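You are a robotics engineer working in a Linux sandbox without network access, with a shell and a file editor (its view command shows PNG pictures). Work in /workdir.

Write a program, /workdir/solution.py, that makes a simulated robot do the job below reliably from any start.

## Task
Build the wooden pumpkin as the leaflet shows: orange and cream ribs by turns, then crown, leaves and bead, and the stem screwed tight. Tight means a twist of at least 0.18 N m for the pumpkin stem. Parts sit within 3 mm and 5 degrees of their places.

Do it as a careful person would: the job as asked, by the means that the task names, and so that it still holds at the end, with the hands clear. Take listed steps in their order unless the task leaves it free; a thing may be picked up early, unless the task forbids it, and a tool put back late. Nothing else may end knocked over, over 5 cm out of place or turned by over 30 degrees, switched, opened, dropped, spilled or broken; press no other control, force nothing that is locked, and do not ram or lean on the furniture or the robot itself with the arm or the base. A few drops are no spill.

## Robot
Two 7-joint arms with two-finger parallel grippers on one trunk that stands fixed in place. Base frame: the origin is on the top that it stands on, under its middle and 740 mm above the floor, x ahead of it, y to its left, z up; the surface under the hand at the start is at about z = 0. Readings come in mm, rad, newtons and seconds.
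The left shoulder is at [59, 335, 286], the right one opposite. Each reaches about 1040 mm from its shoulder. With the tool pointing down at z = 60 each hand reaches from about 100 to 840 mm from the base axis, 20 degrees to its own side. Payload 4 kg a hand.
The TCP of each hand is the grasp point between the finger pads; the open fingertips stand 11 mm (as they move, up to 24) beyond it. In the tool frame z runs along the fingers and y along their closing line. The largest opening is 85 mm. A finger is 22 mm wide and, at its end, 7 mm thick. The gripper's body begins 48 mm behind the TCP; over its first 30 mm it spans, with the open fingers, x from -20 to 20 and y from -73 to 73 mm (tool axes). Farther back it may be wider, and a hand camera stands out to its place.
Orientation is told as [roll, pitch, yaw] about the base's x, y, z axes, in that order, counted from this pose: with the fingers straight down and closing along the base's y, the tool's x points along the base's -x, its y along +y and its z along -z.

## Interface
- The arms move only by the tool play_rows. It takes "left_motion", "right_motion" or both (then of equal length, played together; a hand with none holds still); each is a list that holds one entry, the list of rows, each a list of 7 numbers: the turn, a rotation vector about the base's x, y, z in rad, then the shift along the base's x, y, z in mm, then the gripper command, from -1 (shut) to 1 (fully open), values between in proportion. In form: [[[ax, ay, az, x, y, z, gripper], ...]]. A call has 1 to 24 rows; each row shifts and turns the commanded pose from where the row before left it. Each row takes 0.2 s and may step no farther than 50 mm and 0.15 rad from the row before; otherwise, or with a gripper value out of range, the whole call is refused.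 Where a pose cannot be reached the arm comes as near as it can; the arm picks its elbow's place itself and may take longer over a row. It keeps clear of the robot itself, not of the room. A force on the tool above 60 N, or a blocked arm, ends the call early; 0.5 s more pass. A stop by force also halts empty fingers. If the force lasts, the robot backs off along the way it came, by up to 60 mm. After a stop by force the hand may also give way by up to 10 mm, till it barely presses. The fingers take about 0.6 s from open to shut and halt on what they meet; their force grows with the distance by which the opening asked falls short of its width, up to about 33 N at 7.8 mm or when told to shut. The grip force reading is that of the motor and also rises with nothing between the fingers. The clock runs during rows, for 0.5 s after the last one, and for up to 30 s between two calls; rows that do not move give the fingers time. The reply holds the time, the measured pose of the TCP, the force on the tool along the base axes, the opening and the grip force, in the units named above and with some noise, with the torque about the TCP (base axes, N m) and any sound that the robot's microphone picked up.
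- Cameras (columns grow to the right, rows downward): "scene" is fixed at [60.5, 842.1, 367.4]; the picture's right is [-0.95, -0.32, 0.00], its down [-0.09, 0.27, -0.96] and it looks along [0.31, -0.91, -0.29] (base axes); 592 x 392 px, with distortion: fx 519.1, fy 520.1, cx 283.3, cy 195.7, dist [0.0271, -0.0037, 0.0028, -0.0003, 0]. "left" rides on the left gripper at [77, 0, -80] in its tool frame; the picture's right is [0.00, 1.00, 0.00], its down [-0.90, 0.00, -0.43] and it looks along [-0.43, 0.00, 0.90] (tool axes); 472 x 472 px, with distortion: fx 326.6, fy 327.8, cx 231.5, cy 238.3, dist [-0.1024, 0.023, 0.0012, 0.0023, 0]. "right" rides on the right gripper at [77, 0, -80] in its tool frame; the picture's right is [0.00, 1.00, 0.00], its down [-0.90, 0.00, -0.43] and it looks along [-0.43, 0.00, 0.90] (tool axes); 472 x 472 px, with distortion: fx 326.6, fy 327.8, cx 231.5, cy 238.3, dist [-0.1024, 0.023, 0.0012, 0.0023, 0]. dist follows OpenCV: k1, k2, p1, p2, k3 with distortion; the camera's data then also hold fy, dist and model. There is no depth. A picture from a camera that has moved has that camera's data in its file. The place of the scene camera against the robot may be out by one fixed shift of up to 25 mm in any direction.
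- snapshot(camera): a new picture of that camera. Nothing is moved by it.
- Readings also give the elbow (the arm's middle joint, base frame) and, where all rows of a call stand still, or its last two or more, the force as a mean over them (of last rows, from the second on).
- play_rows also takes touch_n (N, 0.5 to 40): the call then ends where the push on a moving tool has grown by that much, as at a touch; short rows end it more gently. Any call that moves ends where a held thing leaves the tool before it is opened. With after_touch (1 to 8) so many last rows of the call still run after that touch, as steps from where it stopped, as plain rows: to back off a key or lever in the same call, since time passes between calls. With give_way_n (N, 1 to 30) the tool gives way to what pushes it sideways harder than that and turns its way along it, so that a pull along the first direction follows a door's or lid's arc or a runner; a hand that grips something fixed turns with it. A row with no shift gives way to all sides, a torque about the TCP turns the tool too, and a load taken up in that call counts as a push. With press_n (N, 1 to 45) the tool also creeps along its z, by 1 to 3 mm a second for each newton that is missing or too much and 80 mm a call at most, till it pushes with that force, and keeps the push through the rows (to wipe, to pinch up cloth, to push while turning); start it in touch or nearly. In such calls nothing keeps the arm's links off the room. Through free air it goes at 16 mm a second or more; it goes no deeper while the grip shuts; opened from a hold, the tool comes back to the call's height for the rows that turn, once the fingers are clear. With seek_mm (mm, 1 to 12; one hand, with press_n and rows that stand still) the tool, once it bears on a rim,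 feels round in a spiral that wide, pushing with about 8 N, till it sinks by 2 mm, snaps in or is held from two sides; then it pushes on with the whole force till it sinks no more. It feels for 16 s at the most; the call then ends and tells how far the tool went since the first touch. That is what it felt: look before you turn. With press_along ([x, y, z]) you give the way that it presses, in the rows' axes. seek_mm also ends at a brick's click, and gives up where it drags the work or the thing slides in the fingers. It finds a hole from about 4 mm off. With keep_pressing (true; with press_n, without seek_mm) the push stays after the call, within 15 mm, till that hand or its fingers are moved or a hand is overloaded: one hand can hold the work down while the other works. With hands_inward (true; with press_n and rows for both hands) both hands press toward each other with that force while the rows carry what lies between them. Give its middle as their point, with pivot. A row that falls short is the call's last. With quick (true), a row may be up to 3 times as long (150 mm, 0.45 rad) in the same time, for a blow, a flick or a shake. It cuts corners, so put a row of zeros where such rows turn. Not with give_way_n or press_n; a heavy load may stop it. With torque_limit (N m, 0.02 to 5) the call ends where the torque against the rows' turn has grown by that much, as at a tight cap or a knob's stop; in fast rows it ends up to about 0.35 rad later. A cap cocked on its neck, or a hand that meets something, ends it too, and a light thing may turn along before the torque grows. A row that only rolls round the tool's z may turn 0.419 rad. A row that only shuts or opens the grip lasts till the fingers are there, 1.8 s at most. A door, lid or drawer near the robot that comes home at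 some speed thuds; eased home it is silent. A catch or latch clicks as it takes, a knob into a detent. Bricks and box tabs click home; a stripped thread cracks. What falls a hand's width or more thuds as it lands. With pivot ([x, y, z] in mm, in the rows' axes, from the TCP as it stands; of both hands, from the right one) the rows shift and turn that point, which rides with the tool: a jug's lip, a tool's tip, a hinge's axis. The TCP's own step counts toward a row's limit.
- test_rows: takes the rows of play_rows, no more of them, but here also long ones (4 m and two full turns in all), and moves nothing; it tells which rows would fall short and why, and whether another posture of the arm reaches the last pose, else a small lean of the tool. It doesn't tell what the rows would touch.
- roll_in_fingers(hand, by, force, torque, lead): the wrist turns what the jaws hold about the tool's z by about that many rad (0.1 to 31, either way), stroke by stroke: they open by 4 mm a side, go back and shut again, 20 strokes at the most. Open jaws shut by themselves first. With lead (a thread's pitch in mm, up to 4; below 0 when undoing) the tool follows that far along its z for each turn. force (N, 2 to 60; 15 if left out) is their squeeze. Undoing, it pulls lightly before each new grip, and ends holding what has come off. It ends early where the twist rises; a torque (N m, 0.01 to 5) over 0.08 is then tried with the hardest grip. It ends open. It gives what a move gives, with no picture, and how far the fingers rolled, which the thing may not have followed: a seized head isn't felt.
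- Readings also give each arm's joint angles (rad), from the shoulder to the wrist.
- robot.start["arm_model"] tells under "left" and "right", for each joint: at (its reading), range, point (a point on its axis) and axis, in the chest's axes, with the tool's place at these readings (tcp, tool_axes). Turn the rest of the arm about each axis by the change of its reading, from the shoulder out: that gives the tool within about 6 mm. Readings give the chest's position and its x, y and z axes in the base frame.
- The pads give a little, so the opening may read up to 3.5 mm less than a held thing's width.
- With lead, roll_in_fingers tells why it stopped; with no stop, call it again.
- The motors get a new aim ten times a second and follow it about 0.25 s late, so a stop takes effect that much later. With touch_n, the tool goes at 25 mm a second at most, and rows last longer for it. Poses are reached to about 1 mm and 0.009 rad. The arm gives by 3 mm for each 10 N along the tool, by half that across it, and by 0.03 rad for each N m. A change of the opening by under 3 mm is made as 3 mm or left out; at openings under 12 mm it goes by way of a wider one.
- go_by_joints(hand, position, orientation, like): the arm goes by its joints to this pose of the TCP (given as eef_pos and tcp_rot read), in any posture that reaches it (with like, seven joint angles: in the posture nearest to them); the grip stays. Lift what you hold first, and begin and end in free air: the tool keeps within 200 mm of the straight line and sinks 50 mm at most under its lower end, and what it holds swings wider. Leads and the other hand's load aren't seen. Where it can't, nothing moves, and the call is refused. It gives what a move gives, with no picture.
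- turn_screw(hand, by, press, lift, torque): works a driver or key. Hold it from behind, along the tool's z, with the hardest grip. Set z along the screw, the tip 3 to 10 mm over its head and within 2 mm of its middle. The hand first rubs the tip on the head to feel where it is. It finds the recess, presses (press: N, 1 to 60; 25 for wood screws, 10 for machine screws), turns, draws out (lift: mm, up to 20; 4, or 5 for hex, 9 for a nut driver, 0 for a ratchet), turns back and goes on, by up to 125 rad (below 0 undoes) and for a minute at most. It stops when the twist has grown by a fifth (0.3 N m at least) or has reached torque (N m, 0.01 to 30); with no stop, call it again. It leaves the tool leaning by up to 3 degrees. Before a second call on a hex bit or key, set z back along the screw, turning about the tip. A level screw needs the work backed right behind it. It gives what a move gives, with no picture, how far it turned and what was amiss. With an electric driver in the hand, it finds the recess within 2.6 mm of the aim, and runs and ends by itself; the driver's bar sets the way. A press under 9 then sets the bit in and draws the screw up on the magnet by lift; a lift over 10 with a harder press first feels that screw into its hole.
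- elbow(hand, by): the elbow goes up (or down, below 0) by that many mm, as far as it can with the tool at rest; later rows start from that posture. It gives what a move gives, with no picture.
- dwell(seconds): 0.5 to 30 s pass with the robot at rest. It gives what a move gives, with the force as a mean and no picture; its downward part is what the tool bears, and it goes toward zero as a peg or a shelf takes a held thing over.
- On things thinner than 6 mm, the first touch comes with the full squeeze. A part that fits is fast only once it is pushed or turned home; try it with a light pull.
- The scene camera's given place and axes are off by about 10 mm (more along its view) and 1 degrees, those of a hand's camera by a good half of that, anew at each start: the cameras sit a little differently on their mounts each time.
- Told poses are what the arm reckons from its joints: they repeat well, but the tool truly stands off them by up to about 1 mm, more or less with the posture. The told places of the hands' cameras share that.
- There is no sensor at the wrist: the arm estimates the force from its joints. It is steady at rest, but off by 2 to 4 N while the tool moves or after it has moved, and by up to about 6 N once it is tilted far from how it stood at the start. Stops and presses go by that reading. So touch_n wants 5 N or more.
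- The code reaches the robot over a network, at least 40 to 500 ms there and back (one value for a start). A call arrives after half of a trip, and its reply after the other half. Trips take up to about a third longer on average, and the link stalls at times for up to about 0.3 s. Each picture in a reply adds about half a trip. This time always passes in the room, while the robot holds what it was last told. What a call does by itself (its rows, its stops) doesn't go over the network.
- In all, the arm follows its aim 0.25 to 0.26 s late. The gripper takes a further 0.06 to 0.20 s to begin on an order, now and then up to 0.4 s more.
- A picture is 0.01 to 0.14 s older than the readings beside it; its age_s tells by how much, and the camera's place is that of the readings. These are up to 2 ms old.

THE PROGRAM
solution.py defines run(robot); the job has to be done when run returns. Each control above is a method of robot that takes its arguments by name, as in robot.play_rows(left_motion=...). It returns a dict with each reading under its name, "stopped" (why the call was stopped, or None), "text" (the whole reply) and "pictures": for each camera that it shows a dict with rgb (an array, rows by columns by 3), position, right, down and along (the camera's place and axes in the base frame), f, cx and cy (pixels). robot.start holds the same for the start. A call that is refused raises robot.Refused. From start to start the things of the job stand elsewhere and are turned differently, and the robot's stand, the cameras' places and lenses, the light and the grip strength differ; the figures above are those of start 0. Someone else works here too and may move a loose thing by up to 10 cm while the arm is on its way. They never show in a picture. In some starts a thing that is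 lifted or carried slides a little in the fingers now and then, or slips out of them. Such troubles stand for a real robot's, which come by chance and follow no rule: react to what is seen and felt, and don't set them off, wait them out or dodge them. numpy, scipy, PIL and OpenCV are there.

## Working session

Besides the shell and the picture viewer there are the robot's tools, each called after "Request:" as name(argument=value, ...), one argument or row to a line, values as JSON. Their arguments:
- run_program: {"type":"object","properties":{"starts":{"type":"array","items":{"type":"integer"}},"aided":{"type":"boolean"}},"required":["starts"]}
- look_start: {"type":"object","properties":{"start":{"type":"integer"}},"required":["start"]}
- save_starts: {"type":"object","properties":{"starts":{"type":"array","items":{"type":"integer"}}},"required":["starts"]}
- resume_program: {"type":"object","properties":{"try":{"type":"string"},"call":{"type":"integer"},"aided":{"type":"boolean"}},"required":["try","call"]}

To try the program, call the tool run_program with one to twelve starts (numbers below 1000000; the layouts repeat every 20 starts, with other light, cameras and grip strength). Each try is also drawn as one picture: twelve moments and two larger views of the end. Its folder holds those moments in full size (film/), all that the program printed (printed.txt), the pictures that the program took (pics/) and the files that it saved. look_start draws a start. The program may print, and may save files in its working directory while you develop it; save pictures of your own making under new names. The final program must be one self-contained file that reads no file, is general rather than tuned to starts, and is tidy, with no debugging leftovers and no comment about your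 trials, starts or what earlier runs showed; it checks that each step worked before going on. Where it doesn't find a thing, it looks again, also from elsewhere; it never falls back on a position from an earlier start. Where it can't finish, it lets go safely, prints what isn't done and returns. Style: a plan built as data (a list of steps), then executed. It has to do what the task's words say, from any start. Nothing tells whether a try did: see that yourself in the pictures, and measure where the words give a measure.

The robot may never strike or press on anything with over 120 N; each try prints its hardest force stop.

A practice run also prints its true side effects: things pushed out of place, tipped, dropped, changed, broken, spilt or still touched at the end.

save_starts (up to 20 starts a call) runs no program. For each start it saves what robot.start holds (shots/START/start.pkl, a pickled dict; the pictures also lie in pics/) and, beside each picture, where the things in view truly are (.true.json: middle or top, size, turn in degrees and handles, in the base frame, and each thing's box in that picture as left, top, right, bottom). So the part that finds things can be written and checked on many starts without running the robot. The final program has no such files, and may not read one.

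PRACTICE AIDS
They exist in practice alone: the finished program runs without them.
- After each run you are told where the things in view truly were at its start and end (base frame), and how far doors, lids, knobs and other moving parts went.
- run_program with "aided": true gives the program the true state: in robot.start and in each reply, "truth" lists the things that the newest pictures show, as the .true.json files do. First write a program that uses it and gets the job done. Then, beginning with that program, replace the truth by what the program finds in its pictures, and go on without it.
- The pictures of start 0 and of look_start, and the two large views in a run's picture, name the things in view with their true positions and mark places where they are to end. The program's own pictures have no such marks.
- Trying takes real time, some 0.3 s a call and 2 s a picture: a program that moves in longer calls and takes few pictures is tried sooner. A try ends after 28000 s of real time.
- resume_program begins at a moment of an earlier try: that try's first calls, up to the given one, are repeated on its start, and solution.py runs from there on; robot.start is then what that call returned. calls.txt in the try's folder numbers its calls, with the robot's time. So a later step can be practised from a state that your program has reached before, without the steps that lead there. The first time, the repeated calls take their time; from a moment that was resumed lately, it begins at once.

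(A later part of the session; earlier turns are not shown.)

```bash
cd /workdir && wc -l src/*.py dev/*.py && cat dev/build.sh
```

```text
   230 src/a_geometry.py
    86 src/b_kit.py
   168 src/c_vision.py
   128 src/d_finding.py
   209 src/e_arm.py
    65 src/f_grasps.py
    93 src/g_hand.py
   149 src/h_moving.py
   133 src/i_watching.py
   111 src/j_finding_again.py
   142 src/j_handling.py
   189 src/k_fitting.py
   106 src/l_plan.py
     3 dev/_state.py
    36 dev/c1.py
    27 dev/data.py
    17 dev/e1.py
    20 dev/e10.py
    51 dev/e11.py
    28 dev/e2.py
    25 dev/e3.py
    31 dev/e4.py
    23 dev/e5.py
    22 dev/e6.py
    25 dev/e7.py
    31 dev/e8.py
    18 dev/e9.py
    21 dev/geo.py
    11 dev/k1.py
    25 dev/k2.py
     5 dev/k3.py
    30 dev/k4.py
    10 dev/k5.py
    22 dev/k6.py
    21 dev/layouts.py
    43 dev/lib0.py
    14 dev/m1.py
    15 dev/m10.py
     8 dev/m11.py
    29 dev/m12.py
    16 dev/m13.py
    21 dev/m14.py
    43 dev/m15.py
    15 dev/m16.py
    43 dev/m17.py
    32 dev/m18.py
    30 dev/m2.py
    13 dev/m20.py
    24 dev/m21.py
     9 dev/m22.py
     9 dev/m23.py
    19 dev/m3.py
     8 dev/m4.py
     8 dev/m5.py
    37 dev/m6.py
    21 dev/m7.py
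    43 dev/m8.py
     8 dev/m9.py
    40 dev/mock.py
     9 dev/mont.py
     7 dev/n1.py
    14 dev/n2.py
    11 dev/n3.py
    13 dev/n4.py
    13 dev/n5.py
    11 dev/n6.py
     7 dev/n7.py
    11 dev/n8.py
    18 dev/n9.py
    31 dev/off.py
     1 dev/so.py
    65 dev/spy.py
     8 dev/state.py
    46 dev/stub.py
     6 dev/v1.py
    52 dev/w1.py
    12 dev/x1.py
     7 dev/x2.py
  3201 total
cd /workdir; cat src/*.py "$@" > solution.py
```

```bash
cd /workdir && cat src/a_geometry.py src/b_kit.py
```

```text
"""Builds the wooden pumpkin: ribs by turns, then crown, leaves, bead and the stem screwed tight.

All lengths are in mm, all poses are 4 x 4 matrices in the robot's base frame.
"""
import itertools
from collections import namedtuple
from contextlib import suppress
from copy import copy
from functools import lru_cache, partial

import cv2
import numpy as np
from numpy import radians
from numpy.linalg import inv, norm
from scipy.interpolate import CubicSpline
from scipy.ndimage import gaussian_filter1d
from scipy.optimize import least_squares
from scipy.sparse.csgraph import dijkstra
from scipy.spatial.transform import Rotation


class Failed(Exception):
    """Something that was tried did not work."""


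class NoWay(Failed):
    """There is no way to do something."""


class Lost(Failed):
    """A thing is not where it was thought to be."""

    def __init__(self, thing):
        super().__init__(f"the {thing.name} is not where it was")
        self.thing = thing


# ------------------------------------------------------------------ geometry

def shift(x=0.0, y=0.0, z=0.0):
    pose = np.eye(4)
    pose[:3, 3] = x, y, z
    return pose


def turn(x=0.0, y=0.0, z=0.0):
    """The pose that a rotation vector stands for."""
    pose = np.eye(4)
    pose[:3, :3] = cv2.Rodrigues(np.array([x, y, z], float))[0]
    return pose


def nudge(change):
    """A shift and a rotation vector, six numbers, as a pose."""
    return shift(*change[:3]) @ turn(*change[3:])


def flat(x, y, yaw, z=0.0):
    return shift(x, y, z) @ turn(z=yaw)


def yaw_of(pose):
    return np.arctan2(pose[1, 0], pose[0, 0])


def turn_between(start, end):
    """The rotation vector, in base axes, that leads from one pose to the other."""
    return Rotation.from_matrix(end[:3, :3] @ start[:3, :3].T).as_rotvec()


def apart(first, second):
    """How far two poses differ, a turn counting as the way of a point 100 mm out."""
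    return norm((first - second)[:3, 3]) + 100 * norm(first[:3, :3] - second[:3, :3]) / np.sqrt(2)


def carry(pose, points):
    """The points as they lie after a pose, or after each of a stack of poses."""
    points = np.asarray(points, float)
    if pose.ndim == 2:
        return points @ pose[:3, :3].T + pose[:3, 3]
    return points @ pose[:, :3, :3].transpose(0, 2, 1) + pose[:, None, :3, 3]


def unit(vectors):
    return vectors / np.maximum(norm(vectors, axis=-1, keepdims=True), 1e-9)


def wrap(angle):
    return (angle + np.pi) % (2 * np.pi) - np.pi


def circle(radius, corners=48):
    angles = np.arange(corners) * 2 * np.pi / corners
    return radius * np.column_stack([np.cos(angles), np.sin(angles)])


def oblong(x0, x1, y0, y1):
    return np.array([[x0, y0], [x1, y0], [x1, y1], [x0, y1]], float)


def anticlockwise(outline):
    outline = np.asarray(outline, float)
    return outline if cv2.contourArea(outline.astype(np.float32), True) > 0 else outline[::-1]


# Points on edges, each with its direction, the normals of the two faces that meet there,
# and whether it lies on the rim of a (dark) hole.
Edges = namedtuple("Edges", "point along face other_face rim")


def edge_points(starts, ends, face, other_face, rim=False, spacing=2.5):
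    counts = np.maximum(1, np.round(norm(ends - starts, axis=1) / spacing)).astype(int)
    edge = np.repeat(np.arange(len(starts)), counts)
    part = np.concatenate([(np.arange(n) + 0.5) / n for n in counts])[:, None]
    return Edges(starts[edge] + part * (ends - starts)[edge], unit(ends - starts)[edge],
                 face[edge], other_face[edge], np.full(len(edge), rim))


def join_edges(several):
    return Edges(*(np.concatenate(column) for column in zip(*several)))


class Solid:
    """An outline drawn out along z. The levels are heights or pairs of height and scale.

    A plate is known by its top edge alone, as the lower one melts into its shadow.
    """

    def __init__(self, outline, levels, holes=(), frame=np.eye(4), plate=False):
        self.outline, self.plate = anticlockwise(outline), plate
        self.heights, self.scales = np.array([(z, 1.0) if np.isscalar(z) else z for z in levels], float).T
        self.holes = [anticlockwise(hole) for hole in holes]
        self.frame, self.inverse = frame, inv(frame)
        self.low = np.append(self.outline.min(0), self.heights[0])
        self.high = np.append(self.outline.max(0), self.heights[-1])
        self.cell = max(0.25, (self.high - self.low)[:2].max() / 300)
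        self.corner = self.low[:2] - 20 * self.cell
        inside = np.zeros(((self.high - self.low)[1::-1] / self.cell).astype(int) + 41, np.uint8)
        cv2.fillPoly(inside, [np.round((self.outline - self.corner) / self.cell).astype(np.int32)], 1)
        self.field = self.cell * (cv2.distanceTransform(1 - inside, cv2.DIST_L2, 5)
                                  - cv2.distanceTransform(inside, cv2.DIST_L2, 5) + inside)

    def moved(self, pose):
        solid = copy(self)
        solid.frame, solid.inverse = pose @ self.frame, inv(pose @ self.frame)
        return solid

    def distance(self, local):
        """Signed distance of points given in the solid's own frame."""
        z = local[..., 2]
        scale = np.interp(z, self.heights, self.scales)
        cells = (local[..., :2] / scale[..., None] - self.corner) / self.cell
        held = np.clip(cells, 0, np.array(self.field.shape[::-1]) - 1)
        index = np.round(held).astype(int)
        across = scale * (self.field[index[..., 1], index[..., 0]] + self.cell * norm(cells - held, axis=-1))
        beyond = np.maximum(self.heights[0] - z, z - self.heights[-1])
        return np.where((across > 0) & (beyond > 0), np.hypot(across, beyond), np.maximum(across, beyond))

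    def blocks(self, points, eye, margin):
        """Which of the points the solid hides from the eye (both in the solid's own frame)."""
        way = eye - points
        way = np.where(np.abs(way) < 1e-6, 1e-6, way)
        room = max(margin, 0.0)
        first, last = (self.low - room - points) / way, (self.high + room - points) / way
        enter = np.maximum(np.minimum(first, last).max(1), 0)
        leave = np.minimum(np.maximum(first, last).min(1), 1)
        hidden = leave > enter
        steps = enter[hidden, None] + (leave - enter)[hidden, None] * np.linspace(0.02, 0.98, 24)
        rays = points[hidden, None] + steps[..., None] * way[hidden, None]
        hidden[hidden] = self.distance(rays).min(1) < margin
        return hidden

    def rings(self):
        return np.array([np.column_stack([self.outline * scale, np.full(len(self.outline), z)])
                         for z, scale in zip(self.heights, self.scales)])

    @property
    def corners(self):
        return carry(self.frame, self.rings().reshape(-1, 3))

    def edges(self):
        rings = self.rings()
        ahead = np.roll(rings, -1, axis=1)
        sides = unit(np.cross((ahead - rings)[:-1], rings[1:] - rings[:-1]))
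        up = np.broadcast_to([0.0, 0.0, 1.0], rings[0].shape)
        faces = [(-up, -up), (0.01 * sides[0] - up, up)] if self.plate else zip([-up, *sides], [*sides, up])
        found = [edge_points(ring, following, *pair) for ring, following, pair in zip(rings, ahead, faces)]
        found += [edge_points(rings[k], rings[k + 1], sides[k], np.roll(sides[k], 1, axis=0), spacing=1.5)
                  for k in range(len(sides))]
        for hole in self.holes:
            ring = np.column_stack([hole, np.full(len(hole), self.heights[-1])])
            ahead = np.roll(ring, -1, axis=0)
            up = np.broadcast_to([0.0, 0.0, 1.0], ring.shape)
            found.append(edge_points(ring, ahead, up, unit(np.cross(up, ahead - ring)), True, 2.0))
        point, along, face, other_face, rim = join_edges(found)
        axes = self.frame[:3, :3].T
        return Edges(carry(self.frame, point), along @ axes, face @ axes, other_face @ axes, rim)


def block(x0, x1, y0, y1, z0, z1, **more):
    return Solid(oblong(x0, x1, y0, y1), [z0, z1], **more)


class Shape:
    """A rigid thing made of solids, with a thinned-out set of points on it for clearance checks."""

    def __init__(self, *solids, spacing=8.0):
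        self.solids = solids
        self.edges = join_edges([solid.edges() for solid in solids])
        outer = self.edges.point[~self.edges.rim]
        self.points = outer[np.unique(np.round(outer / spacing), axis=0, return_index=True)[1]]
        self.low, self.high = outer.min(0), outer.max(0)
        self.middle = (self.low + self.high) / 2

    def distance(self, pose, points, within=60.0):
        """Distance of the points from the thing at this pose, exact up to the given size."""
        local = carry(inv(pose), points)
        result = norm(np.maximum(0, np.maximum(self.low - local, local - self.high)), axis=-1)
        near = result < within
        if near.any():
            result[near] = np.min([solid.distance(carry(solid.inverse, local[near])) for solid in self.solids], 0)
        return result

    def hides(self, pose, points, eye, margin):
        hidden = np.zeros(len(points), bool)
        for solid in self.solids:
            into = solid.inverse @ inv(pose)
            hidden |= solid.blocks(carry(into, points), carry(into, eye), margin)
        return hidden


# ------------------------------------------------------------------ the shapes of the kit and of the hand

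def curve(knots, count):
    knots = np.array(knots, float)
    run = np.append(0, np.cumsum(norm(np.diff(knots, axis=0), axis=1)))
    return CubicSpline(run, knots)(np.linspace(0, run[-1], count))


def slots(inner, outer, width):
    return [oblong(inner, outer, -width / 2, width / 2) @ turn(z=k * SLOT_ANGLE)[:2, :2].T for k in range(10)]


def leaf(blade):
    """A leaf: a round eye with the hole at the origin, and the blade along x."""
    blade = curve(blade, 22)
    angles = np.linspace(1, -1, 30) * (np.pi - np.arctan2(blade[0, 1], blade[0, 0]))
    eye = norm(blade[0]) * np.column_stack([-np.cos(angles), np.sin(angles)])
    outline = np.vstack([blade[:0:-1], eye, blade[1:-1] * [1, -1]])
    return Shape(Solid(outline, [0, 8], [circle(HOLE, 16)], plate=True), spacing=5)


SLOT_ANGLE = np.pi / 5
HOLE = 4.3
ROD_TOP = 184.0
UPRIGHT = turn(x=np.pi / 2)
BASE = Shape(Solid(circle(70, 120), [0, 8]), Solid(circle(68, 120), [8, 24], slots(42.7, 57.3, 6.6)),
             Solid(circle(11, 24), [24, 108]),
             Solid(circle(36, 60), [108, 120], slots(18.7, 31.3, 6.6)),
             Solid(circle(4, 16), [120, ROD_TOP]))

# A rib's frame is that of the base when the rib sits in the slots on the x axis.
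RIB_OUTLINE = np.vstack([
    [(40, 24), (43.1, 24), (43.1, 16.7), (44.4, 15.3), (55.8, 15.3), (57.1, 16.7), (57.1, 24)],
    curve([(59.2, 24), (72.8, 32.9), (85.2, 46.5), (93.8, 63.4), (98.1, 85.6), (95.1, 107.8), (84.5, 128.2),
           (69.4, 140.8), (53.3, 143.3), (43.5, 140.8), (36.7, 134)], 50),
    [(16.4, 134), (16.4, 120.2), (19.2, 120.2), (19.2, 114.7), (20.5, 113.4), (29.8, 113.4), (31.1, 114.7), (31.1, 120.2)],
    curve([(47.6, 120.3), (57.6, 121), (67.6, 114.5), (75, 103.1), (78.4, 85.4), (75.1, 65.9), (66.3, 51.3),
           (53.6, 41.7), (40, 39.3)], 40)])
RIB = Shape(Solid(RIB_OUTLINE, [-3, 3], frame=UPRIGHT), spacing=6)
RIB_TABS = np.array([[25.1, 0, 113.4], [50.1, 0, 15.3]])
TAB_LENGTH = 8.7

RACK_SEATS = [shift(0, 42 * k, -9.7) for k in range(-2, 3)]
RACK = Shape(block(3.3, 74.5, -105.3, 105.3, 0, 14), block(3.3, 15, -105.3, 105.3, 14, 97),
             block(3.3, 34.5, -105.3, 105.3, 97, 110), block(29, 51, -127, 127, 0, 4))

CROWN = Shape(Solid(circle(33.1, 72), [0, 12], [circle(HOLE, 16)], plate=True), spacing=5)
LARGE_LEAF = leaf([(7.7, 10.5), (14.2, 15.6), (20.8, 18.7), (28.4, 20), (37.9, 18.9), (47.4, 15), (56.8, 9.2), (66.6, 0)])
SMALL_LEAF = leaf([(8.4, 10.1), (14.2, 13.4), (22.7, 15.1), (32.2, 13.1), (41.7, 8), (50.5, 0)])
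BEAD = Shape(Solid(circle(14, 36), [(0, 0.9), (3.5, 0.975), (7, 1), (10.5, 0.975), (14, 0.9)], [circle(HOLE, 16)]), spacing=5)
STEM = Shape(Solid(circle(16.1, 6), [(0, 1), (24.5, 0.753), (42.2, 0.78), (45.1, 0.65)]), spacing=5)
ROUND = (BASE, CROWN, BEAD)

# The leaflet on its stand: the origin is the middle of its front edge, and x points to its back.
LEAFLET = Shape(Solid([(0, 0), (195, 0), (195, 6), (150, 6), (155, 268), (145, 268)], [-212, 212], frame=UPRIGHT))

TRUNK = Shape(Solid(circle(49, 16), [0, 55]), block(-32, 32, -32, 32, 55, 88), block(-112, 72, -26, 26, 85, 106),
              Solid(circle(18, 12), [0, 700], frame=shift(2, 0, 100) @ turn(y=-0.235)),
              block(-190, 30, -120, 120, 780, 1050))


def fingertip(width):
    """How far the fingertips stand beyond the TCP at this opening."""
    return np.sqrt(57.15 ** 2 - (width / 2 - 5.7) ** 2) - 32.8


@lru_cache(maxsize=None)
def finger_shape(width):
    tip, gap = fingertip(width), width / 2
    knuckle = (64 + 0.14 * width, -66 - 0.35 * width)
    solids = [block(-20, 20, -43, 43, -105, -48)]
    for side in (turn(), turn(z=np.pi)):
        across = side @ turn(z=np.pi / 2) @ UPRIGHT
        solids += [Solid([(-11, tip - 38), (11, tip - 38), (11, tip - 3), (8, tip), (-8, tip), (-11, tip - 3)],
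                         [gap, gap + 7.2], frame=side @ UPRIGHT),
                   block(-8, 8, gap + 7, gap + 14, tip - 42, tip - 6, frame=side),
                   Solid([(gap + 1, tip - 42), (gap + 28, tip - 42), (gap + 34, tip - 52), knuckle, (30, -90),
                          (max(1, 0.3 * gap), -60)], [-19, 19], frame=across)]
    return Shape(*solids)


@lru_cache(maxsize=None)
def hand_shape(width):
    return Shape(*finger_shape(width).solids, Solid(circle(39, 12), [-200, -105]), block(-57, -30, -19, 19, -125, -86),
                 block(35, 84, -45, 45, -170, -138), block(62, 102, -15, 15, -119, -85), spacing=7)
```

```bash
cd /workdir && cat src/c_vision.py src/d_finding.py
```

```text
# ------------------------------------------------------------------ pictures and edge fitting

class View:
    """One picture of a hand's camera. Its pose is the told one, corrected by how the camera sits on its mount."""

    def __init__(self, picture, hand):
        self.rgb, self.hand = picture["rgb"], hand
        self.told = np.eye(4)
        axes = np.column_stack([picture[name] for name in ("right", "down", "along")])
        self.told[:3, :3] = Rotation.from_matrix(axes).as_matrix()
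        self.told[:3, 3] = picture["position"]
        self.focal = np.array([picture["f"], picture.get("fy", picture["f"])])
        self.centre = np.array([picture["cx"], picture["cy"]])
        self.dist = picture.get("dist", np.zeros(5))
        self.size = np.array(self.rgb.shape[1::-1])
        self.fingers = finger_shape(round(hand.width)), hand.pose

    def blurred(self, blur=0.7):
        return cv2.GaussianBlur(np.float32(self.rgb), (0, 0), blur)

    @property
    def pose(self):
        return self.told @ self.hand.mounting

    def pixels(self, points, pose=None):
        """Where points of the base frame show; those out of sight land far outside the picture."""
        pose = self.pose if pose is None else pose
        local = (points - pose[:3, 3]) @ pose[:3, :3]
        depth = np.maximum(local[..., 2], 1e-3)
        x, y = np.clip(local[..., 0] / depth, -1.3, 1.3), np.clip(local[..., 1] / depth, -1.3, 1.3)
        k1, k2, p1, p2, k3 = self.dist
        r2 = x * x + y * y
        gain = 1 + r2 * (k1 + r2 * (k2 + r2 * k3))
        bent = np.stack([x * gain + 2 * p1 * x * y + p2 * (r2 + 2 * x * x),
                         y * gain + 2 * p2 * x * y + p1 * (r2 + 2 * y * y)], -1)
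        return np.where(local[..., 2:] > 1, self.centre + self.focal * bent, -1000.0)

    def shows(self, pixels, border=0.0):
        return ((pixels >= border) & (pixels <= self.size - 1 - border)).all(-1)

    def sample(self, image, pixels):
        """The image's values at an array (rows, columns, 2) of pixel places."""
        return cv2.remap(image, pixels.astype(np.float32), None, cv2.INTER_LINEAR, borderMode=cv2.BORDER_REPLICATE)


def visible_edges(view, shape, pose, others):
    """The shape's outline and hole rims in this view: points (own frame), outward pixel normals, rim flags."""
    edges, eye = shape.edges, view.pose[:3, 3]
    sight = unit(carry(inv(pose), eye) - edges.point)
    facing, other_facing = (sight * edges.face).sum(1), (sight * edges.other_face).sum(1)
    keep = np.where(edges.rim, facing > 0.3, (facing > 0) != (other_facing > 0))
    point, along, face, other_face, rim = (column[keep] for column in edges)
    placed = carry(pose, point)
    pixels = view.pixels(placed)
    keep = view.shows(pixels, 8) & ~shape.hides(pose, placed, eye, -0.6)
    lifted = placed + 3.0 * unit(eye - placed)
    for other, other_pose in [*others, view.fingers]:
        keep[keep] = ~other.hides(other_pose, lifted[keep], eye, 1.5)
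    tangent = view.pixels(carry(pose, point + 0.5 * along)) - pixels
    keep &= norm(tangent, axis=1) > 0.25 * 0.5 * view.focal[0] / norm(eye - placed, axis=1)
    normal = unit(tangent[:, ::-1] * [1, -1])
    outward = np.where(rim[:, None], other_face, unit(face + other_face))
    normal *= np.sign(((view.pixels(carry(pose, point + 0.5 * outward)) - pixels) * normal).sum(1))[:, None]
    return point[keep], normal[keep], rim[keep]


def edge_strength(step, rim):
    """How well a colour step (outside less inside) stands for an edge: holes must be the darker side."""
    light = step.mean(-1)
    return np.where(rim, np.maximum(-light, 0), np.sqrt(0.35 * light ** 2 + ((step - light[..., None]) ** 2).sum(-1)))


def pivoted(pose, middle, yaw):
    """The pose turned about the upright line through one of its points."""
    centre = carry(pose, middle)
    return shift(*centre) @ turn(z=yaw) @ shift(*-centre) @ pose


def nearby_poses(pose, middle, reach, swing, steps):
    """Poses on the bench within reach of this one and turned by up to swing; the middle one is the pose itself."""
    parts = np.linspace(-1, 1, 2 * steps + 1)
    turns = np.array([pivoted(pose, middle, yaw) for yaw in np.unique(swing * parts)])
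    return (np.array([shift(reach * x, reach * y) for x in parts for y in parts])[:, None] @ turns).reshape(-1, 4, 4)


def steps_across(view, image, poses, points, outward):
    """For each pose and each point on the outline, the image's value just outside less that just inside."""
    pixels = view.pixels(carry(poses, points))
    return view.sample(image, pixels + outward) - view.sample(image, pixels - outward)


def best_pose(view, shape, poses, others, blur=1.5):
    """Of poses that lie close together, the one whose outline meets the most edges in the picture."""
    point, normal, rim = visible_edges(view, shape, poses[len(poses) // 2], others)
    if len(point) < 12:
        return poses[len(poses) // 2]
    some, image = slice(None, None, max(1, len(point) // 300)), view.blurred(blur)
    strengths = (edge_strength(steps_across(view, image, batch, point[some], blur * normal[some]), rim[some])
                 for batch in np.array_split(poses, 1 + len(poses) // 200))
    return poses[np.concatenate([(strength / (strength + 10)).sum(1) for strength in strengths]).argmax()]


Matches = namedtuple("Matches", "point pixel normal weight reach tried")


def match_edges(view, shape, pose, others, within):
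    """For each visible edge point, the picture's nearest strong edge within so many mm (or two pixels) across it."""
    point, normal, rim = visible_edges(view, shape, pose, others)
    if not len(point):
        return Matches(point, normal, normal, np.zeros(0), np.zeros(0), 0)
    placed = carry(pose, point)
    pixels = view.pixels(placed)
    reach = np.clip(within * view.focal[0] / norm(placed - view.pose[:3, 3], axis=1), 2, 14)[:, None]
    offsets = np.arange(-reach.max() - 1.5, reach.max() + 1.51, 0.25)
    lines = pixels[:, None] + offsets[:, None] * normal[:, None]
    aside, image = normal[:, None, ::-1] * [0.8, -0.8], view.blurred()
    profile = sum(view.sample(image, lines + k * aside) for k in (-1, 0, 1)) / 3
    strength = edge_strength(4 * gaussian_filter1d(profile, 2.0, axis=1, order=1, mode="nearest"), rim[:, None])
    peaks = (strength >= np.roll(strength, 1, 1)) & (strength > np.roll(strength, -1, 1)) & (np.abs(offsets) <= reach)
    best = (peaks * strength * np.exp(-0.7 * (offsets / reach) ** 2)).argmax(1).clip(1, len(offsets) - 2)
    rows = np.arange(len(point))
    before, top, after = (strength[rows, best + k] for k in (-1, 0, 1))
    offset = offsets[best] + 0.125 * (before - after) / np.minimum(before - 2 * top + after, -1e-6)
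    found = peaks[rows, best] & (top > 2.0)
    weight = top / (top + 5.0)
    return Matches(point[found], (pixels + offset[:, None] * normal)[found], normal[found],
                   weight[found], reach[found, 0], len(point))


def misfit(view, pose, matches, camera=None):
    """Pixel distances between the matched edges and the model at this pose."""
    return ((view.pixels(carry(pose, matches.point), camera) - matches.pixel) * matches.normal).sum(1)


Fit = namedtuple("Fit", "pose share count")


def fit_pose(views, shape, pose, spread, others=(), axes=None, stages=(3.0, 2.0, 1.0, 0.0)):
    """Moves a shape till its edges meet those in the pictures.

    spread gives the expected error along and about the axes (the base's, through the shape's middle,
    unless a frame is given); zero keeps that freedom fixed. The result tells which share of the
    visible edge was found, and at how many points.
    """
    spread = np.asarray(spread, float)
    free = spread > 0
    axes = shift(*carry(pose, shape.middle)) if axes is None else axes
    start = inv(axes) @ pose

    def posed(amounts):
        change = np.zeros(6)
        change[free] = amounts * spread[free]
        return axes @ nudge(change) @ start

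    def errors(amounts):
        moved = posed(amounts)
        return np.concatenate([4.0 * found.weight / found.reach * misfit(view, moved, found) for view, found in matched]
                              + [np.repeat(amounts, 9) / 3])

    amounts = np.zeros(free.sum())
    for within in stages:
        matched = [(view, match_edges(view, shape, posed(amounts), others, within)) for view in views]
        if free.any():
            amounts = least_squares(errors, amounts, loss="cauchy", max_nfev=25).x
    pose = posed(amounts)
    close = sum(int((np.abs(misfit(view, pose, found)) < 1.2).sum()) for view, found in matched)
    return Fit(pose, close / max(1, sum(found.tried for _, found in matched)), close)


# ------------------------------------------------------------------ finding things by colour, as seen from above

# Colours against that of the bench top (see shades), each with how far it strays.
COLOURS = {
    "bench": ((0.0, 0.0, -0.15), (0.035, 0.04, 0.45)),
    "paper": ((0.13, 0.04, 0.4), (0.06, 0.07, 0.3)),
    "walnut": ((0.3, -0.1, -0.42), (0.08, 0.1, 0.4)),
    "bark": ((0.3, -0.11, -0.75), (0.1, 0.1, 0.35)),
    "beech": ((0.23, -0.16, 0.0), (0.07, 0.08, 0.45)),
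    "cream": ((0.17, -0.08, 0.05), (0.05, 0.07, 0.45)),
    "orange": ((0.72, -0.52, -0.6), (0.2, 0.22, 0.5)),
    "yellow": ((0.3, -0.6, 0.0), (0.1, 0.2, 0.4)),
    "green": ((-0.04, -0.16, -0.35), (0.04, 0.05, 0.3)),
}
CELL = 4.0
GRID = np.stack(np.meshgrid(np.arange(-500, 1000, CELL), np.arange(-1000, 1000, CELL), [0.0]), -1)[:, :, 0]


def shades(view):
    """For each pixel the logarithms of red over green, of blue over green, and of green."""
    red, green, blue = np.log(view.blurred() + 4).transpose(2, 0, 1)
    return np.dstack([red - green, blue - green, green])


def bench_tint(views):
    """The shade of the bench top in one camera's pictures: what prevails in front of the robot."""
    points, samples = GRID[norm(GRID - (300, 0, 0), axis=-1) < 250], []
    for view in views:
        pixels = view.pixels(points)
        samples.append(view.sample(shades(view), pixels[None])[0][view.shows(pixels)])
    samples = np.vstack(samples)
    tint = np.median(samples, 0)
    for _ in range(4):
        tint = np.median(samples[norm((samples - tint)[:, :2], axis=1) < 0.08], 0)
    return tint


def colour_votes(view, colours, known):
    """For each pixel a vote (1: one of these colours, -1: the bench top) and its weight, nil where a known thing is."""
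    shade = shades(view) - view.hand.tint
    bench, *others = [np.exp(-(((shade - middle) / spread) ** 2).sum(-1) ** 2 / 16)
                      for middle, spread in map(COLOURS.get, ("bench", *colours))]
    vote = np.max([0 * bench, *others], 0) - bench
    votes = np.float32(np.dstack([vote, 0.3 + 0.7 * np.abs(vote)]))
    for shape, pose in [*known, view.fingers]:
        for solid in shape.solids:
            corners = view.pixels(carry(pose, solid.corners))
            if corners.min() > -1000:
                cv2.fillConvexPoly(votes, cv2.convexHull(np.int32(corners)), (0, 0))
    return votes


def from_above(views, votes, height):
    """What the votes come to over each cell of the grid at this height, and their weight. Near pictures count more."""
    points, total = GRID + (0, 0, height), np.zeros((2, *GRID.shape[:2]), np.float32)
    for view, image in zip(views, votes):
        pixels = view.pixels(points)
        nearness = view.shows(pixels) * (500 / norm(points - view.pose[:3, 3], axis=-1)) ** 2
        total += nearness * view.sample(image, pixels).transpose(2, 0, 1)
    return total[0] / (total[1] + 0.1), total[1]


def bench_outline(views):
    """The corners of the bench top, anticlockwise."""
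    bare = from_above(views, [colour_votes(view, [], []) for view in views], 0)[0] < -0.3
    bare = cv2.morphologyEx(np.uint8(bare), cv2.MORPH_OPEN, np.ones((7, 7)))
    return anticlockwise(cv2.boxPoints(cv2.minAreaRect(np.float32(GRID[bare > 0, :2]))))


def sides_of(corners):
    """For each side of a convex outline its outward normal and its distance from the origin."""
    outward = unit(np.roll(corners, -1, 0) - corners)[:, ::-1] * [1, -1]
    return np.column_stack([outward, np.zeros(len(corners)), (corners * outward).sum(1)])


def depth_within(corners, points):
    sides = sides_of(corners)
    return (sides[:, 3] - points @ sides[:, :3].T).min(-1)


def rough_pose(level, shape, resting, allowed):
    """The pose on the bench at which a shape is most of its colours and has most bench round it, and a score up to 1."""
    points = carry(resting, shape.points)
    reach, top = norm(points[:, :2], axis=1).max(), points[:, 2].max()
    gap = 2 + 0.06 * top
    half = int((reach + 3 * gap + 8) / CELL) + 1
    cells = CELL * np.stack(np.meshgrid(*[np.arange(-half, half + 1)] * 2, [0]), -1)[:, :, 0]
    heights = np.arange(min(10, top / 2), min(top, 140), 40)
    distances = np.array([shape.distance(resting, cells + (0, 0, z)) for z in heights])
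    ring = np.abs(distances.min(0) - 2 * gap - 4) < gap + 4
    stencils, best = np.float32([-1.0 * ring / ring.sum(), *((distances < 0) / (distances < 0).sum())]), (-1.0, None)
    for yaw in range(0, 360, 360 if shape in ROUND else 10):
        matrix = cv2.getRotationMatrix2D((half, half), -yaw, 1)
        around, *layers = (cv2.filter2D(level(z), -1, cv2.warpAffine(stencil, matrix, stencil.shape))
                           for z, stencil in zip([0, *heights], stencils))
        score = np.sqrt(np.maximum(around, 0) * np.maximum(sum(layers), 0)) * allowed
        if score.max() > best[0]:
            best = score.max(), flat(*GRID.reshape(-1, 3)[score.argmax(), :2], radians(yaw)) @ resting
    return best


def snug_pose(views, votes, shape, pose, known):
    """Shifts and turns a pose till the shape's outline parts its colours from the bench. Gives a score and the pose."""
    size = norm(shape.high - shape.middle)
    for reach in size * np.array([0.3, 0.15, 0.15, 0.07, 0.03]):
        poses, scores = nearby_poses(pose, shape.middle, reach, (shape not in ROUND) * 1.5 * reach / size, 3), 0.0
        for view, image in zip(views, votes):
            point, normal, rim = visible_edges(view, shape, pose, known)
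            if (~rim).sum() > 10:
                scale = view.focal[0] / norm(carry(pose, shape.middle) - view.pose[:3, 3])
                blur, every = max(1.5, 0.3 * reach * scale), 1 + len(point) // 150
                image = cv2.GaussianBlur(image[..., 0], (0, 0), blur)
                steps = steps_across(view, image, poses, point[~rim][::every], blur * normal[~rim][::every])
                scores = scores - steps.sum(1) * every * scale
        pose = poses[np.argmax(scores)] if np.any(scores) else pose
    return np.max(scores), pose


def likely_pose(views, shape, colours, restings, known, allowed):
    """Where a thing most likely rests on the bench, by its colours. Gives a score up to 1 and the pose."""
    votes = [colour_votes(view, colours, known) for view in views]
    level = lru_cache(lambda height: np.minimum(from_above(views, votes, height)[0], allowed))
    rough = [rough_pose(level, shape, resting, allowed) for resting in restings]
    poses = [pivoted(pose, shape.middle, yaw) for _, pose in rough for yaw in (0, np.pi)[:1 if shape in ROUND else 2]]
    snug = [snug_pose(views, votes, shape, pose, known) for pose in poses]
    return max(score for score, _ in rough), max(snug, key=lambda scored: scored[0])[1]
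```

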